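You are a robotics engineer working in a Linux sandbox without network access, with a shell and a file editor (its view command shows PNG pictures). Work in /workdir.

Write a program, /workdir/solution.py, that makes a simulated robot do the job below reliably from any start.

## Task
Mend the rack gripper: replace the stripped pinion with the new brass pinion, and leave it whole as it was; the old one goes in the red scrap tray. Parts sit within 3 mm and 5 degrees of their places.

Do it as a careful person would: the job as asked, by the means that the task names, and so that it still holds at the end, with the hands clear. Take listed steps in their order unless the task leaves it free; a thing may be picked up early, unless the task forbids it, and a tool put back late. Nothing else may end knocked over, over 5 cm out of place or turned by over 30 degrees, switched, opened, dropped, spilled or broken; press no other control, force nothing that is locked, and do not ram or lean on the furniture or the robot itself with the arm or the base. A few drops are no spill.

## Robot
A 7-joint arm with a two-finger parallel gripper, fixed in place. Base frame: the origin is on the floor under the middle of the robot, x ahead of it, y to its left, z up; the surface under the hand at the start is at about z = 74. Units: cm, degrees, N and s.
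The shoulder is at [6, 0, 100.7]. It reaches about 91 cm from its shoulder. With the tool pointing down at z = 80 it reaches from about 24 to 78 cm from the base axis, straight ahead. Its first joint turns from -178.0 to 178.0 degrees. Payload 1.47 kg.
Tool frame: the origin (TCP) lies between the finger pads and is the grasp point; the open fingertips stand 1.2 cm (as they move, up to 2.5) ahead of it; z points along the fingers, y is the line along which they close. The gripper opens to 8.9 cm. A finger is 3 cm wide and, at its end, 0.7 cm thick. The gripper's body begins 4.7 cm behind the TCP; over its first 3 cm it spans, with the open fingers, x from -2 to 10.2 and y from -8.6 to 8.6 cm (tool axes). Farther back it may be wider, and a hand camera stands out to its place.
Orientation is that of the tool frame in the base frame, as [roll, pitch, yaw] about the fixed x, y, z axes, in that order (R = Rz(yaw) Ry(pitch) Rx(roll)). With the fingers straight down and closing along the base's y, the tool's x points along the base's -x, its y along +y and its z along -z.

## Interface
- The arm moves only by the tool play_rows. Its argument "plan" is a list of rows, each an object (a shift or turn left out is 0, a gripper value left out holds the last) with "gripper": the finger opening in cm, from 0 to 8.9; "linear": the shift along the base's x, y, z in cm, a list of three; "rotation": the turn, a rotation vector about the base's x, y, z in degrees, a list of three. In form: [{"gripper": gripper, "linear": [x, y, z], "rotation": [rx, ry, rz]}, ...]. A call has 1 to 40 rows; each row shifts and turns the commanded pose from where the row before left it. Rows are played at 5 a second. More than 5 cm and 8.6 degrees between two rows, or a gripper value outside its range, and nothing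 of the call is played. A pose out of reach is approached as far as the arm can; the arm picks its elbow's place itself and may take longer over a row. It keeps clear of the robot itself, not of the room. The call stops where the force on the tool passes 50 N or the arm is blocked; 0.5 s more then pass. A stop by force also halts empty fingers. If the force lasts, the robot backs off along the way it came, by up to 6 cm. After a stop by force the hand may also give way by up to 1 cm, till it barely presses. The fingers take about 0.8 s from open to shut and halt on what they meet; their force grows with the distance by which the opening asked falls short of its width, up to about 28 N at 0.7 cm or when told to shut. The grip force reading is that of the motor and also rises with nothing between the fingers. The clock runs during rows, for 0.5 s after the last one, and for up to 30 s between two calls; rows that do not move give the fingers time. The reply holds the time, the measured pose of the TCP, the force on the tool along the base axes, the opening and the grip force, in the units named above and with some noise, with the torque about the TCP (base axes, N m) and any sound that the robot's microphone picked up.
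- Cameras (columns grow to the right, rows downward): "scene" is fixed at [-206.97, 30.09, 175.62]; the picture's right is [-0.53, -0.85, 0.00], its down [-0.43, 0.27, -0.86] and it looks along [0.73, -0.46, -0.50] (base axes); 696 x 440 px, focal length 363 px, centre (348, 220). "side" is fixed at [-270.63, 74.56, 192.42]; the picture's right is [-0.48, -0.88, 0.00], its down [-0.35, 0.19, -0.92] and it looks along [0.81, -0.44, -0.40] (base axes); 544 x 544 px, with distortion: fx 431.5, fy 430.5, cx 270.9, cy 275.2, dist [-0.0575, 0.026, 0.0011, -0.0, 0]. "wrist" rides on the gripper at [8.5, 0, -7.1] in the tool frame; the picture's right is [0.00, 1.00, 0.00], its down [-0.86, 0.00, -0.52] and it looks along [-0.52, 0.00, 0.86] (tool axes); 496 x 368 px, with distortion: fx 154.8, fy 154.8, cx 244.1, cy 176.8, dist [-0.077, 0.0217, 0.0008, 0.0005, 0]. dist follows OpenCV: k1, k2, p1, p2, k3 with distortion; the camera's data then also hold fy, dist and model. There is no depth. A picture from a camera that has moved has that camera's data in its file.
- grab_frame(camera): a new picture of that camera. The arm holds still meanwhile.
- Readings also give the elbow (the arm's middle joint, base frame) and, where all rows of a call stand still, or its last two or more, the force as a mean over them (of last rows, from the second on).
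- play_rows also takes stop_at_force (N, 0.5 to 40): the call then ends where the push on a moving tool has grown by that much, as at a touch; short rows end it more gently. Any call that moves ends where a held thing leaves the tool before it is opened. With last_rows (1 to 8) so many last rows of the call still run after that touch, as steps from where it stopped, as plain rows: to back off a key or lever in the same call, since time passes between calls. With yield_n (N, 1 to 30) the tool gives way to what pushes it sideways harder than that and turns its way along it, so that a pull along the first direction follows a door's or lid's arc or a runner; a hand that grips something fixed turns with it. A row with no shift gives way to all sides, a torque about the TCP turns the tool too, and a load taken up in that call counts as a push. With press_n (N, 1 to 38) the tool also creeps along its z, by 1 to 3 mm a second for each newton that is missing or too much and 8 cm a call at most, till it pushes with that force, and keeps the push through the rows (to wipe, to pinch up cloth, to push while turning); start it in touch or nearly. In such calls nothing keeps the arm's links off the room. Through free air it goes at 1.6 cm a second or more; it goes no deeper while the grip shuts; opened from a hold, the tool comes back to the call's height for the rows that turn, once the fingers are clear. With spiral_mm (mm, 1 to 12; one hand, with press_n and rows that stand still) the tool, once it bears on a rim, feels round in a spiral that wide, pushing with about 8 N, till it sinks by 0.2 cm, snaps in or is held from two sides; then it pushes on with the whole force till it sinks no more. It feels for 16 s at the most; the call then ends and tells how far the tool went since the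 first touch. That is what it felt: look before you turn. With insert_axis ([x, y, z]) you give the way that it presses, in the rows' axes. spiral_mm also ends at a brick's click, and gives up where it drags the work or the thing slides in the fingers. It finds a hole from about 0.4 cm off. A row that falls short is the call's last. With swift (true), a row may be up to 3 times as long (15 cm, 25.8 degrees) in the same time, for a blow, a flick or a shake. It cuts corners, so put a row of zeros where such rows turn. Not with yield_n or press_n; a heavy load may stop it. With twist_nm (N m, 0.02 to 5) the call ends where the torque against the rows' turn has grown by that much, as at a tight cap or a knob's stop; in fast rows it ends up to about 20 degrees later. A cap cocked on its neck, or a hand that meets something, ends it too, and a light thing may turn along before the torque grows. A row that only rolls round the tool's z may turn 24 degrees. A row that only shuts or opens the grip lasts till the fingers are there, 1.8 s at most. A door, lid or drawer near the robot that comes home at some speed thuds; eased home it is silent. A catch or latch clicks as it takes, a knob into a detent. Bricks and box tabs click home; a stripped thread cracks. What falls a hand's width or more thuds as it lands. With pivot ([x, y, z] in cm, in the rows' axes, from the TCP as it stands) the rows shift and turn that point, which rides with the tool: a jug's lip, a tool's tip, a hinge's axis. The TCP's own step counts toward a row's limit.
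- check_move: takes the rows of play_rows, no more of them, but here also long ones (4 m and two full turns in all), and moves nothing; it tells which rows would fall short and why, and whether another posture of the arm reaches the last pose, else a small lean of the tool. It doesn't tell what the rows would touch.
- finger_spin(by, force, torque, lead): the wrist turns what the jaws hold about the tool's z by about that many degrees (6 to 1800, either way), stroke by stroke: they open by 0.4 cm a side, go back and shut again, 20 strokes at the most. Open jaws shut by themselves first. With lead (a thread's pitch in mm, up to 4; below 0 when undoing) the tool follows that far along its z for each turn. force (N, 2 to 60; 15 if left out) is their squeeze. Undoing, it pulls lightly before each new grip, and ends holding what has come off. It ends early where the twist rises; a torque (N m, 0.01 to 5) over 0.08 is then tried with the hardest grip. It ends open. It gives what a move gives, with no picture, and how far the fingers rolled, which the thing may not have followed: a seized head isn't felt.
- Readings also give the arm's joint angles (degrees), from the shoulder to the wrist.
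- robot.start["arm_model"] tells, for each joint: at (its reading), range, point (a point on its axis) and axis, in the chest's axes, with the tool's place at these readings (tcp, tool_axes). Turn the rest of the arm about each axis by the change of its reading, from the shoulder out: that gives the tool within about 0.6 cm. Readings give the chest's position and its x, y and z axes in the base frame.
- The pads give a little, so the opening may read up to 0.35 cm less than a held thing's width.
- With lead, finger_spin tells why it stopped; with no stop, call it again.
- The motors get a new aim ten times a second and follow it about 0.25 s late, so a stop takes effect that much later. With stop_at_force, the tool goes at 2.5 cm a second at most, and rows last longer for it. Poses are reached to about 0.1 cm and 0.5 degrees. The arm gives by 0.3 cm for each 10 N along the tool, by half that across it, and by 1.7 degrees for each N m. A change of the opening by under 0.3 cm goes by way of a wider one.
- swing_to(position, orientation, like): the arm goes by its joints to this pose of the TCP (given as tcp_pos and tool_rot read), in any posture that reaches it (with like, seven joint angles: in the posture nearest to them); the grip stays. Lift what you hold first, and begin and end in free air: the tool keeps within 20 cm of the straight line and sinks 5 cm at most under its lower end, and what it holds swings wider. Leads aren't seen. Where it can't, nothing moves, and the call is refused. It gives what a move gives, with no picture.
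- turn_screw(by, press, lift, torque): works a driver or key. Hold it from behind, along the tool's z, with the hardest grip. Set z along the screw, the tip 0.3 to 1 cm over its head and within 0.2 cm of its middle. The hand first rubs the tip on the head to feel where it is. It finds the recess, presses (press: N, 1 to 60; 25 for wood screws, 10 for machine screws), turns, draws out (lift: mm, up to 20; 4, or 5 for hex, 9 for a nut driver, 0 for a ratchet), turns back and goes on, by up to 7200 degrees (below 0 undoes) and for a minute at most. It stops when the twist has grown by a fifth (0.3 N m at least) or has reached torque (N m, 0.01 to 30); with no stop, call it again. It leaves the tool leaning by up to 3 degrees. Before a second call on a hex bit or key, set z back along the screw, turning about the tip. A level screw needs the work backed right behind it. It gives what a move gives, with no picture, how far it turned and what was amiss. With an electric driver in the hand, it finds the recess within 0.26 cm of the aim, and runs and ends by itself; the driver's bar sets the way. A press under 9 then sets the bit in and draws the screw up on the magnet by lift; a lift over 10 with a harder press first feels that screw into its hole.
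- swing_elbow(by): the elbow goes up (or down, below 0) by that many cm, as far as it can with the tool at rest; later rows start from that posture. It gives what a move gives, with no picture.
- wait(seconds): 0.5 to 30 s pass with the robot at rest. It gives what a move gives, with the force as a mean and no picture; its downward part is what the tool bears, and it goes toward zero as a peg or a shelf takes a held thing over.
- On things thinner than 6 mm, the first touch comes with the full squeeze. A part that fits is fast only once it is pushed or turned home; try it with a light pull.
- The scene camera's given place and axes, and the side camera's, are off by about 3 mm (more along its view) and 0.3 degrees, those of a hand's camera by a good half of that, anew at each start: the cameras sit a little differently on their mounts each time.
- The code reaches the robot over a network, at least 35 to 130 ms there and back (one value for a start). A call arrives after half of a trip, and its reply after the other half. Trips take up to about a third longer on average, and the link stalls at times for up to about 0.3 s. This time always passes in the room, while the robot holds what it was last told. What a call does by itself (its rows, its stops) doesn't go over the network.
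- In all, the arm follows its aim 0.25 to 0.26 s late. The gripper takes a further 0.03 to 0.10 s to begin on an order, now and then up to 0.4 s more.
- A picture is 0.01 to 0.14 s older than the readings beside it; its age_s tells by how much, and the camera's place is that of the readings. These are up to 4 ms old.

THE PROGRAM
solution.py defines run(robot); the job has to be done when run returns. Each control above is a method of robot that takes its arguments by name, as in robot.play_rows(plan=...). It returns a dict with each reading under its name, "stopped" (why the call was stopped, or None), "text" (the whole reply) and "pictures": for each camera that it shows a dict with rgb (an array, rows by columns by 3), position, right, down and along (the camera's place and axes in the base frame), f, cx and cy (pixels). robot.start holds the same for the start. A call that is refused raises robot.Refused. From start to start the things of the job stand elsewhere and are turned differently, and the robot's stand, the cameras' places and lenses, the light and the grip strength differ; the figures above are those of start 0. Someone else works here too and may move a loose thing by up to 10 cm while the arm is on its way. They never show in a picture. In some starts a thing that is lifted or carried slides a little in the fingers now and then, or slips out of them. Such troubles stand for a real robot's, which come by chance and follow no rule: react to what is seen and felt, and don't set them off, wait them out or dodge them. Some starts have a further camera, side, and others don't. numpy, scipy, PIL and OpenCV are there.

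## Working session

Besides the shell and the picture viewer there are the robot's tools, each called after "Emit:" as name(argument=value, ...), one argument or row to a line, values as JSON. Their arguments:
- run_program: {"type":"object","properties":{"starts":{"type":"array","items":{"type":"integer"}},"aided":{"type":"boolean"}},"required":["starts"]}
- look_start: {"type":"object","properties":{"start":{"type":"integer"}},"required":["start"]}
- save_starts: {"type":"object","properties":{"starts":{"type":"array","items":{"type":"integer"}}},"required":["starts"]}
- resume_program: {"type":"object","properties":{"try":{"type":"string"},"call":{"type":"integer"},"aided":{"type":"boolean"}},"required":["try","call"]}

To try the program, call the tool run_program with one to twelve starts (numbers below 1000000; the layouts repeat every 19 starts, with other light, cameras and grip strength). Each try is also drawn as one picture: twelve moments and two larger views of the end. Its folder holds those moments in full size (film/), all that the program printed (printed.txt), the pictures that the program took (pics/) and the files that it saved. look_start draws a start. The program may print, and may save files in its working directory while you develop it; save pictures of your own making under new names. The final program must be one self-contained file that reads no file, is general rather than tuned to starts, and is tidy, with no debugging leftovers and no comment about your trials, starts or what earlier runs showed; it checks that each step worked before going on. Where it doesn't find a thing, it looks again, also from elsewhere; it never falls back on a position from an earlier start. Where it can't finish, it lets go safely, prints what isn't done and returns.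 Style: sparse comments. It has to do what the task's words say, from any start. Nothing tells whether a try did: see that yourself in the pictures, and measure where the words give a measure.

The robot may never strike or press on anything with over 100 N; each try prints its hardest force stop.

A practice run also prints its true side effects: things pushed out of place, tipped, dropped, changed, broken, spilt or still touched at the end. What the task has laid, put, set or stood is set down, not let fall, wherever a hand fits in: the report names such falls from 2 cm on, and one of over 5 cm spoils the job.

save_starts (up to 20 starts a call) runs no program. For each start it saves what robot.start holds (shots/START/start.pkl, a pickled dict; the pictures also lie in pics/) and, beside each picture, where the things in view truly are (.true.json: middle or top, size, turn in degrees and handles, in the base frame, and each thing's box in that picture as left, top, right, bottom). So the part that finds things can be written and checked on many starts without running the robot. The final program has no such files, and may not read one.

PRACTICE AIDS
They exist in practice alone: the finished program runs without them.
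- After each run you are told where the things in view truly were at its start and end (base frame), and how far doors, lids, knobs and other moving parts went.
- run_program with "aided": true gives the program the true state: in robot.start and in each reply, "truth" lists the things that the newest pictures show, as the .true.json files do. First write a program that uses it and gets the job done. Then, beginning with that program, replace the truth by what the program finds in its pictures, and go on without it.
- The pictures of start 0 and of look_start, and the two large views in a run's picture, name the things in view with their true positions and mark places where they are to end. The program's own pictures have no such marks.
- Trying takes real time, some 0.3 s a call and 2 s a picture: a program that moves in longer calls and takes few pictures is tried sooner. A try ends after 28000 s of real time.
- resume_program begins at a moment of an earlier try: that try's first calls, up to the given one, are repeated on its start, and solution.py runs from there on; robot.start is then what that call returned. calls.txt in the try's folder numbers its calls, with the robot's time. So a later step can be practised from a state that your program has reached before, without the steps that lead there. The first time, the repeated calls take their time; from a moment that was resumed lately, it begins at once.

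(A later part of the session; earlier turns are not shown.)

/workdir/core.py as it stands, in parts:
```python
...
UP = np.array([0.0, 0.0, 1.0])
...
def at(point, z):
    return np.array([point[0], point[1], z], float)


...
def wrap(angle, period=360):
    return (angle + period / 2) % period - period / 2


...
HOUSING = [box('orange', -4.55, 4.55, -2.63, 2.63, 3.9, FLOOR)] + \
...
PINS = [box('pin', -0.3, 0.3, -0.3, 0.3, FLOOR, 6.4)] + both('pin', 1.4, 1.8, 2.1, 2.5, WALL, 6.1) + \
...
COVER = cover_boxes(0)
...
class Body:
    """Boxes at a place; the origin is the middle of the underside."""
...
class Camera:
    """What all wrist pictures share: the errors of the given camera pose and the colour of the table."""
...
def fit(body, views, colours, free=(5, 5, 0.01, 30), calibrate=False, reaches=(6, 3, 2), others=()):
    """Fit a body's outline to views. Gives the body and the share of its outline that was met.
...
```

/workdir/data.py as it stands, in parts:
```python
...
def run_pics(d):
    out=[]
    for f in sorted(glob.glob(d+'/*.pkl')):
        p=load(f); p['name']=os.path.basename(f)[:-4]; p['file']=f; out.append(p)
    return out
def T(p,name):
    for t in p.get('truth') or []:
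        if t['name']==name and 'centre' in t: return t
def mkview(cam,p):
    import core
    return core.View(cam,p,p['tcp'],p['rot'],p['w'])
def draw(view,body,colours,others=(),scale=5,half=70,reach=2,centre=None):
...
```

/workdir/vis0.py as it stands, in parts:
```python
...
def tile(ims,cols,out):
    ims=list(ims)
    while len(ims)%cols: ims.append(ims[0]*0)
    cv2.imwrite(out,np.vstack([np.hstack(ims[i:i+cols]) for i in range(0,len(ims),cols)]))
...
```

Emit:
run_program(
  starts=[29,30,32],
  aided=true,
)

```text
start 29: the program ran to its end; ended at 158 s after 103 calls; force stops 0; side effects: none; picture: runs/018_start29/film.png
truly, at the start (base frame, cm): brass pinion middle [21.1, 36.9, 75.0], turned -58.0 degrees; gear cover middle [30.3, 52.9, 80.3], turned -45.0 degrees; red scrap tray top [14.0, 63.5, 74.4], turned -45.0 degrees; red scrap tray middle [14.0, 63.5, 75.4], turned -45.0 degrees; grey gripper jaw middle [26.1, 56.1, 80.4], slid to 0.0 (shut 0.0, open 2.0)
truly, at the end (base frame, cm): gear cover middle [30.3, 52.9, 80.3], turned -45.0 degrees; stripped pinion middle [13.9, 63.5, 75.4], turned -47.0 degrees; red scrap tray top [14.0, 63.5, 74.4], turned -45.0 degrees; black gripper jaw middle [34.4, 49.7, 80.4], slid to 0.0 (shut 0.0, open 2.0); grey gripper jaw middle [26.1, 56.1, 80.4], slid to 0.0 (shut 0.0, open 2.0); red scrap tray middle [14.0, 63.5, 75.4], turned -45.0 degrees; gripper leaflet middle [50.8, 75.2, 87.3], turned -52.0 degrees
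truly, parts that move: grey gripper jaw slides from 0 (shut) to 20 (open) mm: 0 at the start, 0 to 0 on the way, 0 at the end; black gripper jaw slides from 0 (shut) to 20 (open) mm: 0 at the start, 0 to 0 on the way, 0 at the end
brass rise 0.09999999999999987 0.3339656
held cover [0.1  0.04 0.39] 0.2
cover rise -0.08792981331346539 0.8333333333333334
Done: the brass pinion is fitted, the cover is back on and the stripped pinion is in the tray.
calls 103 pics 21 cpu 14 t 157.9 housing [30.26 52.92 74.  ] 315.2 seat [30.35 52.86 79.5 ]

start 30: the program ran to its end; ended at 109 s after 70 calls; force stops 0; side effects: none; picture: runs/018_start30/film.png
truly, at the start (base frame, cm): brass pinion middle [32.1, 45.5, 75.0], turned -170.0 degrees; gear cover middle [40.9, 49.4, 80.3], turned -45.0 degrees; red scrap tray top [24.6, 60.0, 74.4], turned -45.0 degrees; red lead middle [66.2, 8.2, 74.3]; black gripper jaw middle [45.0, 46.2, 80.4], slid to 0.0 (shut 0.0, open 2.0)
truly, at the end (base frame, cm): brass pinion middle [32.1, 45.5, 75.0], turned -170.0 degrees; gear cover middle [38.0, 35.7, 74.8], turned -45.0 degrees; stripped pinion middle [40.9, 49.4, 79.6], turned -43.0 degrees; red scrap tray top [24.6, 60.0, 74.4], turned -45.0 degrees; black gripper jaw middle [45.0, 46.2, 80.4], slid to 0.0 (shut 0.0, open 2.0); grey gripper jaw middle [36.7, 52.5, 80.4], slid to -0.0 (shut 0.0, open 2.0); red plug middle [71.8, 17.5, 74.6], turned -45.0 degrees; red wire reel middle [83.7, 51.8, 75.2], turned 135.0 degrees; gripper leaflet middle [51.7, 70.4, 87.3], turned -59.0 degrees; black wire reel middle [89.0, 46.5, 75.2], turned 172.0 degrees; red plug middle [75.5, 13.9, 74.6], turned -45.0 degrees; red lead middle [66.2, 8.2, 74.3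]; yellow wire reel middle [94.3, 41.2, 75.2], turned -151.0 degrees; green wire reel middle [89.9, 56.9, 75.2], turned -114.0 degrees
truly, parts that move: black gripper jaw slides from 0 (shut) to 20 (open) mm: 0 at the start, 0 to 0 on the way, 0 at the end; grey gripper jaw slides from 0 (shut) to 20 (open) mm: 0 at the start, 0 to 0 on the way, -0 at the end
Trying to put the stripped pinion in the tray: the stripped pinion slipped out of the fingers.
Trying to put the stripped pinion in the tray: a pose is out of reach.
Trying to put the stripped pinion in the tray: a pose is out of reach.
Trying to put the stripped pinion in the tray: a pose is out of reach.
Trying to put the stripped pinion in the tray: a pose is out of reach.
Trying to put the stripped pinion in the tray: a pose is out of reach.
Trying to put the stripped pinion in the tray: a pose is out of reach.
Trying to put the stripped pinion in the tray: a pose is out of reach.
Stopped (a pose is out of reach). Not done: put the stripped pinion in the tray, fit the brass pinion, put the cover back.
calls 70 pics 20 cpu 15 t 109.3 housing [40.85 49.36 74.05] 315.0 seat [40.89 49.31 79.55]

start 32: the program ran to its end; ended at 152 s after 100 calls; force stops 0; side effects: none; picture: runs/018_start32/film.png
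truly, at the start (base frame, cm): brass pinion middle [35.7, 43.4, 75.0], turned -84.0 degrees; gear cover middle [19.7, 56.4, 80.3], turned -45.0 degrees; red scrap tray top [14.7, 44.5, 74.4], turned -29.0 degrees; red scrap tray middle [14.7, 44.5, 75.4], turned -29.0 degrees; grey gripper jaw middle [15.5, 59.6, 80.4], slid to 0.0 (shut 0.0, open 2.0); black gripper jaw middle [23.8, 53.3, 80.4], slid to 0.0 (shut 0.0, open 2.0)
truly, at the end (base frame, cm): brass pinion middle [19.6, 56.4, 79.6], turned -127.0 degrees; gear cover middle [19.7, 56.4, 80.3], turned -45.0 degrees; stripped pinion middle [14.6, 44.7, 75.4], turned -29.0 degrees; red scrap tray top [14.7, 44.5, 74.4], turned -29.0 degrees; black gripper jaw middle [23.7, 53.3, 80.4], slid to 0.12 (shut 0.0, open 2.0); grey gripper jaw middle [15.6, 59.5, 80.4], slid to 0.07 (shut 0.0, open 2.0); gripper leaflet middle [30.9, 75.8, 87.3], turned -37.0 degrees; red scrap tray middle [14.7, 44.5, 75.4], turned -29.0 degrees
truly, parts that move: grey gripper jaw slides from 0 (shut) to 20 (open) mm: 0 at the start, 0 to 0.7 on the way, 0.7 at the end; black gripper jaw slides from 0 (shut) to 20 (open) mm: 0 at the start, 0 to 1.2 on the way, 1.2 at the end
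brass rise 0.2999999999999998 0.56045824
held cover [-0.12  0.05 -0.03] -0.1
cover rise -0.040074664534159865 0.9552238805970149
Done: the brass pinion is fitted, the cover is back on and the stripped pinion is in the tray.
calls 100 pics 21 cpu 14 t 152.3 housing [19.66 56.44 73.93] 315.1 seat [19.71 56.38 79.43]
```

```bash
cd /workdir && cat > lg.sh <<'E'
#!/bin/bash
# lg.sh run [grep pattern] [from] [count]
grep -E "${2:-.}" runs/$1/log.txt | sed -E 's/pick_upright>//; s/scrap_old_pinion/scrap/; s/put_cover_back/back/; s/take_cover_off/off/; s/fit_brass/fitb/; s/>move//; s/\{.stop_at_force.: ([0-9]+)\}/f\1/; s/stopped in row ([0-9]+): (.{22}).{0,32}/STOP\1 \2/; s/, /,/g' | tail -n +${3:-1} | head -${4:-60} | cut -c1-210
E
chmod +x lg.sh; ./lg.sh 018_start30 scrap 1 32; echo; ./lg.sh 018_start32 fit_brass 8; echo; ./lg.sh 018_start29 put_cover 8
```

```text
38 _w>scrap>approach>travel>go 4  t 61.5 at [38.2,35.85,86.73] [179.8,0.1,135.0] F [-0.3,0.5,-0.9] w 6.61 J [15,11,34,123,-9,48,-80]   
39 _w>scrap>approach>travel>go 4  t 62.9 at [40.82,49.45,86.58] [-179.9,0.0,135.0] F [-0.1,0.8,-1.0] w 2.84 J [30,36,31,90,-20,60,-68]   
40 _w>scrap>approach>lower 5 f5 t 64.4 at [40.86,49.59,84.68] [180.0,0.0,135.1] F [-0.2,-0.6,-0.2] w 2.84 J [31,37,30,91,-21,58,-67]   
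41 _w>scrap>close_on>lower 5 f5 t 66.0 at [40.87,49.52,82.45] [180.0,0.0,135.0] F [-0.1,-0.1,1.1] w 2.8 J [31,39,30,92,-22,55,-67]   
42 _w>scrap>close_on>settle>shift 1  t 66.8 at [40.77,49.46,82.32] [180.0,0.0,135.0] F [-0.9,0.3,1.8] w 2.8 J [31,39,30,92,-22,55,-67]   
43 _w>scrap>close_on>settle>shift 1  t 67.5 at [40.81,49.43,82.27] [180.0,-0.1,135.0] F [-0.6,1.8,2.4] w 2.8 J [31,39,30,92,-22,55,-67]   
44 _w>scrap>close_on>settle>shift 1  t 68.3 at [40.79,49.32,82.26] [180.0,-0.1,135.0] F [0.8,1.7,2.2] w 2.8 J [31,39,30,93,-22,55,-67]   
45 _w>scrap>close_on>settle>shift 1  t 69.8 at [40.89,49.37,82.12] [180.0,0.0,135.0] F [0.1,-0.8,-0.6] w 2.8 J [31,39,30,92,-22,55,-67]   
46 _w>scrap>close_on>grip 1  t 70.9 at [40.84,49.42,82.29] [180.0,0.0,135.0] F [-0.4,1.0,2.4] w 1.51 J [31,39,30,92,-22,55,-67]   
47 _w>scrap>pull>shift 12 f22 t 74.1 at [40.83,49.37,84.55] [180.0,0.0,135.0] F [0.4,-0.2,0.0] w 0.02 J [31,37,30,91,-21,58,-67] STOP12 the held thing left th
48 _w>scrap>locate>overview>rise 1  t 75.6 at [40.96,49.34,87.98] [180.0,0.0,135.0] F [0.3,-0.1,-0.4] w 0.02 J [30,34,32,89,-20,62,-68]   
49 _w>scrap>locate>overview>rise>go 5  t 77.2 at [39.29,47.31,104.01] [180.0,0.0,135.0] F [-0.8,0.2,0.2] w 0.02 J [29,24,35,78,-14,82,-72]   
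50 _w>scrap>locate>overview>go 3  t 78.5 at [40.02,39.05,104.04] [179.9,-20.0,124.8] F [-0.1,0.2,-0.1] w 0.02 J [8,6,34,102,17,72,-88]   
   PIC 13 _w-scrap-locate-overview []
52 _w>scrap>locate>view_over>travel>go 12  t 81.2 at [59.94,39.97,103.68] [179.8,-11.7,118.7] F [-0.3,-0.5,0.6] w 8.87 J [26,54,25,27,-8,99,-80]   REACH
53 _w>scrap>locate>overview>go 5  t 82.9 at [39.99,38.99,104.14] [-179.8,-19.8,124.2] F [-0.3,-1.4,-1.2] w 8.87 J [9,6,33,101,17,72,-87]   
   PIC 14 _w-scrap-locate-overview []
55 _w>scrap>locate>view_over>travel>go 12  t 85.7 at [59.97,39.27,104.16] [-180.0,-11.6,118.0] F [0.0,-0.6,0.9] w 8.87 J [28,59,22,16,-8,104,-80]   REACH
56 _w>scrap>locate>overview>go 5  t 88.5 at [40.14,38.78,104.19] [180.0,-19.9,125.0] F [-0.2,-0.5,0.7] w 8.87 J [11,6,30,101,18,72,-89]   
   PIC 15 _w-scrap-locate-overview []
58 _w>scrap>locate>view_over>travel>go 12  t 91.0 at [59.81,39.67,103.91] [-179.8,-11.6,118.8] F [-1.2,-0.3,-0.3] w 8.87 J [28,56,21,22,-6,102,-81]   REACH
59 _w>scrap>locate>overview>go 5  t 93.0 at [39.87,39.36,104.38] [179.7,-20.0,124.9] F [1.3,0.3,0.3] w 8.87 J [14,6,28,101,18,72,-88]   
   PIC 16 _w-scrap-locate-overview []
61 _w>scrap>locate>view_over>travel>go 12  t 95.8 at [59.85,39.83,104.01] [179.9,-11.5,118.4] F [0.3,0.0,-1.1] w 8.87 J [28,55,19,24,-4,100,-81]   REACH
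62 _w>scrap>locate>overview>go 5  t 97.6 at [39.68,38.64,103.97] [179.8,-20.0,124.9] F [-0.7,-0.4,-0.4] w 8.87 J [13,4,28,103,19,72,-89]   
   PIC 17 _w-scrap-locate-overview []
64 _w>scrap>locate>view_over>travel>go 12  t 100.2 at [59.87,39.8,103.97] [180.0,-11.8,118.5] F [-0.2,0.7,0.7] w 8.87 J [27,55,20,25,-5,100,-81]   REACH
65 _w>scrap>locate>overview>go 5  t 102.2 at [40.33,39.0,104.25] [179.8,-19.7,124.9] F [0.1,-0.1,-0.1] w 8.87 J [12,6,30,101,17,72,-88]   
   PIC 18 _w-scrap-locate-overview []
67 _w>scrap>locate>view_over>travel>go 12  t 105.1 at [59.66,39.86,104.1] [-179.9,-12.0,119.0] F [0.5,0.1,-0.1] w 8.87 J [27,54,20,26,-4,100,-81]   REACH
68 _w>scrap>locate>overview>go 5  t 106.8 at [39.64,38.81,104.1] [179.9,-19.8,124.6] F [0.6,0.1,0.7] w 8.87 J [11,5,31,102,18,72,-88]   
   PIC 19 _w-scrap-locate-overview []

58 _w>fitb>close_on>settle>shift 1  t 94.5 at [35.69,43.47,77.57] [-179.8,0.0,-174.5] F [0.5,0.3,-0.3] w 2.77 J [33,29,24,115,-18,40,-117]   
59 _w>fitb>close_on>settle>shift 1  t 95.3 at [35.86,43.47,77.57] [-179.8,0.0,-174.5] F [-0.4,-0.1,-0.5] w 2.77 J [33,29,24,114,-18,40,-118]   
60 _w>fitb>close_on>settle>shift 1  t 96.1 at [35.85,43.47,77.56] [-179.8,0.0,-174.5] F [-0.1,0.0,-0.2] w 2.77 J [33,29,24,114,-18,40,-118]   
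61 _w>fitb>close_on>settle>shift 1  t 97.0 at [35.79,43.42,77.46] [-179.8,0.0,-174.5] F [0.5,0.5,-0.3] w 2.77 J [33,29,24,115,-18,40,-118]   
62 _w>fitb>close_on>grip 1  t 98.1 at [35.79,43.42,77.47] [-179.8,0.0,-174.5] F [0.4,0.1,-1.3] w 1.47 J [33,29,24,115,-18,40,-118]   
63 _w>fitb>travel>go 6  t 100.2 at [35.73,43.5,88.08] [-179.8,0.0,-174.5] F [0.1,0.2,-0.2] w 1.47 J [29,18,29,111,-11,54,-122]   
64 _w>fitb>travel>go 9  t 102.6 at [19.66,56.55,88.24] [-179.9,-0.1,135.5] F [0.8,-0.7,-0.9] w 1.47 J [55,28,25,96,-14,59,-50]   
65 _w>fitb>lower 8 f5 t 104.8 at [19.51,56.47,84.63] [-179.9,-0.1,135.7] F [-0.6,1.0,-0.8] w 1.47 J [56,31,25,99,-15,54,-50]   
   PIC 15 _w-fitb [('brass pinion',[0.02,0.02,2.43],-127.0,0)]
67 _w>fitb>settle>shift 1  t 105.7 at [19.52,56.49,84.45] [-179.9,-0.1,135.7] F [-0.5,0.1,-0.7] w 1.47 J [56,31,25,99,-15,54,-49]   
68 _w>fitb>settle>shift 1  t 106.5 at [19.63,56.43,84.45] [-179.9,-0.1,135.6] F [0.3,0.4,0.0] w 1.47 J [56,31,25,99,-15,54,-50]   
69 _w>fitb>shift 28 f10 t 112.7 at [19.69,56.44,82.06] [-179.9,0.0,135.6] F [-0.3,-4.8,7.0] w 1.47 J [56,33,24,100,-16,51,-49]   
70 _w>fitb>release 1  t 114.2 at [19.66,56.44,82.06] [-179.9,-0.1,135.6] F [-0.4,-0.4,0.0] w 2.75 J [56,33,24,100,-16,51,-49]   
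71 _w>fitb>release>shift 4  t 115.6 at [19.74,56.34,85.6] [-179.9,-0.1,135.6] F [0.2,0.1,-0.2] w 2.84 J [55,30,25,98,-15,55,-50]   
   PIC 16 _w-fitb []

78 _w>back>close_on>settle>shift 1  t 122.1 at [18.12,46.92,76.55] [-179.8,0.0,135.9] F [-0.3,1.1,0.6] w 6.59 J [59,23,16,125,-12,34,-52]   
79 _w>back>close_on>settle>shift 1  t 123.0 at [18.18,46.99,76.57] [-179.8,0.0,135.9] F [-0.6,0.2,0.9] w 6.59 J [59,23,16,125,-12,34,-52]   
80 _w>back>close_on>grip 1  t 124.7 at [18.17,46.98,76.57] [-179.8,0.0,135.9] F [-0.2,0.2,0.7] w 5.26 J [59,23,16,125,-12,34,-52]   
81 _w>back>travel>go 4  t 126.1 at [18.28,46.98,83.94] [-179.8,0.0,135.9] F [-0.3,0.0,1.0] w 5.26 J [56,14,20,123,-7,44,-56]   
82 _w>back>travel>go 6  t 128.0 at [30.3,52.72,84.12] [-179.9,0.0,135.0] F [-0.6,-0.5,-0.7] w 5.26 J [54,30,13,99,-8,52,-64]   
83 _w>back>lower 2 f5 t 129.0 at [30.26,52.71,83.48] [-179.8,0.0,135.1] F [0.0,0.5,-0.5] w 5.26 J [54,30,13,99,-8,52,-64]   
   PIC 19 _w-back-held_cover [('brass pinion',[0.18,0.11,3.88],-103.0,0),('gear cover',[-0.04,0.03,2.28],-45.0,0)]
85 _w>back>settle>shift 1  t 130.0 at [30.31,52.8,83.5] [-179.8,0.0,135.1] F [0.7,-0.1,-0.1] w 5.26 J [54,30,13,99,-8,52,-64]   
86 _w>back>settle>shift 1  t 130.8 at [30.31,52.8,83.51] [-179.9,0.0,135.1] F [1.0,0.3,-0.6] w 5.26 J [54,30,13,99,-8,52,-64]   
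87 _w>back>settle>shift 1  t 131.6 at [30.41,52.73,83.47] [-179.9,0.0,135.1] F [-0.5,-0.7,-0.9] w 5.26 J [54,30,13,99,-8,52,-64]   
88 _w>back>settle>shift 1  t 132.4 at [30.36,52.8,83.63] [-179.9,0.0,135.0] F [0.4,-0.8,0.2] w 5.26 J [54,30,13,99,-8,52,-64]   
89 _w>back>shift 21 f20 t 136.5 at [30.43,52.8,83.2] [-179.9,0.0,135.1] F [0.2,-0.8,1.1] w 5.26 J [54,31,13,99,-9,52,-64] STOP17 the force on the tool 
90 _w>back>shift 3  t 137.7 at [30.43,52.77,83.75] [-179.9,0.0,135.1] F [-0.1,0.2,-0.1] w 5.26 J [54,30,14,99,-8,52,-64]   
91 _w>back>settle>shift 1  t 138.5 at [30.45,52.79,83.63] [-179.9,0.0,135.1] F [0.8,0.3,0.1] w 5.26 J [54,30,14,99,-9,52,-64]   
92 _w>back>settle>shift 1  t 139.3 at [30.45,52.64,83.66] [-179.9,0.0,135.1] F [-0.3,-0.1,-1.0] w 5.26 J [53,30,14,99,-8,52,-64]   
93 _w>back>settle>shift 1  t 140.2 at [30.47,52.64,83.52] [-179.8,0.0,135.1] F [-0.1,-0.3,-0.9] w 5.26 J [54,30,14,99,-9,52,-64]   
94 _w>back>settle>shift 1  t 141.0 at [30.47,52.65,83.54] [-179.9,0.0,135.1] F [0.1,0.4,-0.6] w 5.26 J [54,30,14,99,-9,52,-64]   
95 _w>back>shift 21 f20 t 145.3 at [30.53,52.81,83.21] [-179.9,0.0,135.1] F [0.8,-1.2,1.0] w 5.26 J [53,31,14,99,-9,52,-64] STOP19 the force on the tool 
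96 _w>back>shift 3  t 146.6 at [30.45,52.73,83.8] [-179.9,0.0,135.1] F [0.2,-0.3,-1.1] w 5.26 J [53,30,14,99,-9,52,-64]   
97 _w>back>settle>shift 1  t 147.4 at [30.29,52.87,83.54] [-179.9,0.0,135.1] F [0.3,-0.6,-0.1] w 5.26 J [54,30,14,99,-9,52,-64]   
98 _w>back>shift 21 f20 t 152.2 at [30.27,52.9,82.61] [-179.9,0.0,135.1] F [-0.3,0.2,-0.5] w 5.26 J [53,31,14,99,-9,51,-64] STOP21 the force on the tool ap 
99 _w>back>release 1  t 153.7 at [30.39,52.82,82.59] [-179.9,0.0,135.1] F [-0.5,0.8,-0.2] w 6.63 J [53,31,14,99,-9,51,-64]   
100 _w>back>release>shift 4  t 155.1 at [30.29,52.84,86.62] [-179.9,-0.1,135.0] F [1.0,-0.2,0.2] w 6.63 J [53,28,15,98,-8,56,-64]   
   PIC 20 _w-back []
```

```bash
cd /workdir && cat > t7.py <<'E'
from data import *
from core import *
import sys
ims=[]
for d in sorted(glob.glob('runs/01[58]_start*')+sys.argv[1:]):
    P=run_pics(d); cam=Camera(); V={}
    for i,p in enumerate(P):
        if i: V[i]=mkview(cam,p)
    for i,p in enumerate(P):
        t=T(p,'gear cover')
        if i and t and 5.1<p['w']<5.5 and np.linalg.norm(t['centre']-p['tcp'])<4:
            cam.mount=p['mount']; v=V[i]; R=p['rot']; hd=np.degrees(np.arctan2(-R[0,1],R[1,1]))
            sp=T(p,'stripped pinion') if 'off' in p['name'] else T(p,'brass pinion'); 
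            H=Body(HOUSING+PINS,at(t['centre'],74),t['yaw'])
            g=Body(COVER,p['tcp']+R@[0,0,2.5],hd); out=[]
            for dep in (0.01,0.15,1):
                b,s=fit(g,[v],('dark',),free=(.4,.4,dep,1),reaches=(5,3,2),others=[H]); out.append((np.round((b.origin+.8*UP-t['centre'])@R,2).tolist()))
            print(d[5:],p['name'][:2],np.round((t['centre']-p['tcp'])@R,2),'err',out,'%.2f'%s,'yaw %.1f'%wrap(b.yaw-t['yaw'],180))
            ims.append(draw(v,b,('dark',),[H],scale=3,half=65))
tile(ims[-8:],4,'tmp/a.png')
E
python3 t7.py
```

```text
015_start29 10 [-0.    0.03  1.78] err [[0.02, -0.0, -0.08], [-0.02, -0.0, -0.02], [-0.04, -0.0, -0.01]] 0.77 yaw 0.1
015_start30 12 [-0.01  0.06  1.73] err [[-0.06, -0.07, -0.03], [-0.03, -0.07, -0.07], [-0.02, -0.07, -0.08]] 0.90 yaw -0.2
015_start31 10 [ 0.04 -0.01  1.71] err [[0.01, 0.03, -0.01], [-0.01, 0.03, 0.02], [-0.02, 0.03, 0.02]] 1.00 yaw 0.0
015_start32 10 [ 0.02 -0.07  1.67] err [[-0.07, 0.1, 0.03], [-0.08, 0.1, 0.04], [-0.08, 0.1, 0.04]] 1.00 yaw 0.5
015_start34 10 [-0.03  0.01  1.72] err [[-0.04, -0.0, -0.02], [-0.01, -0.01, -0.05], [-0.01, -0.01, -0.06]] 0.86 yaw -0.1
015_start34 20 [ 0.06 -0.02  1.73] err [[-0.07, -0.0, -0.03], [-0.13, -0.01, 0.03], [-0.13, -0.01, 0.04]] 0.95 yaw 0.2
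015_start36 10 [-0.01 -0.03  1.71] err [[-0.04, 0.02, -0.01], [-0.07, 0.02, 0.03], [-0.08, 0.02, 0.04]] 0.93 yaw -0.1
015_start36 18 [ 0.1  -0.    1.78] err [[-0.04, -0.01, -0.08], [-0.07, -0.01, -0.04], [-0.08, -0.01, -0.03]] 0.79 yaw 0.4
018_start29 10 [-0.03  0.03  1.68] err [[-0.07, -0.01, 0.02], [-0.06, -0.01, -0.0], [-0.04, -0.01, -0.02]] 1.00 yaw 0.0
018_start29 19 [-0.04  0.03  2.28] err [[0.34, 0.02, -0.58], [0.14, 0.01, -0.14], [0.04, 0.01, -0.02]] 0.92 yaw 0.2
018_start30 12 [0.02 0.06 1.79] err [[-0.03, -0.07, -0.09], [-0.06, -0.07, -0.05], [-0.07, -0.07, -0.04]] 0.93 yaw 0.0
018_start32 10 [-0.1   0.02  1.64] err [[-0.02, -0.0, 0.06], [-0.02, -0.0, 0.07], [-0.02, -0.0, 0.07]] 0.96 yaw 0.2
018_start32 19 [-0.07 -0.    1.64] err [[-0.01, 0.01, 0.06], [-0.0, 0.01, 0.05], [-0.0, 0.01, 0.05]] 0.89 yaw 0.0
```

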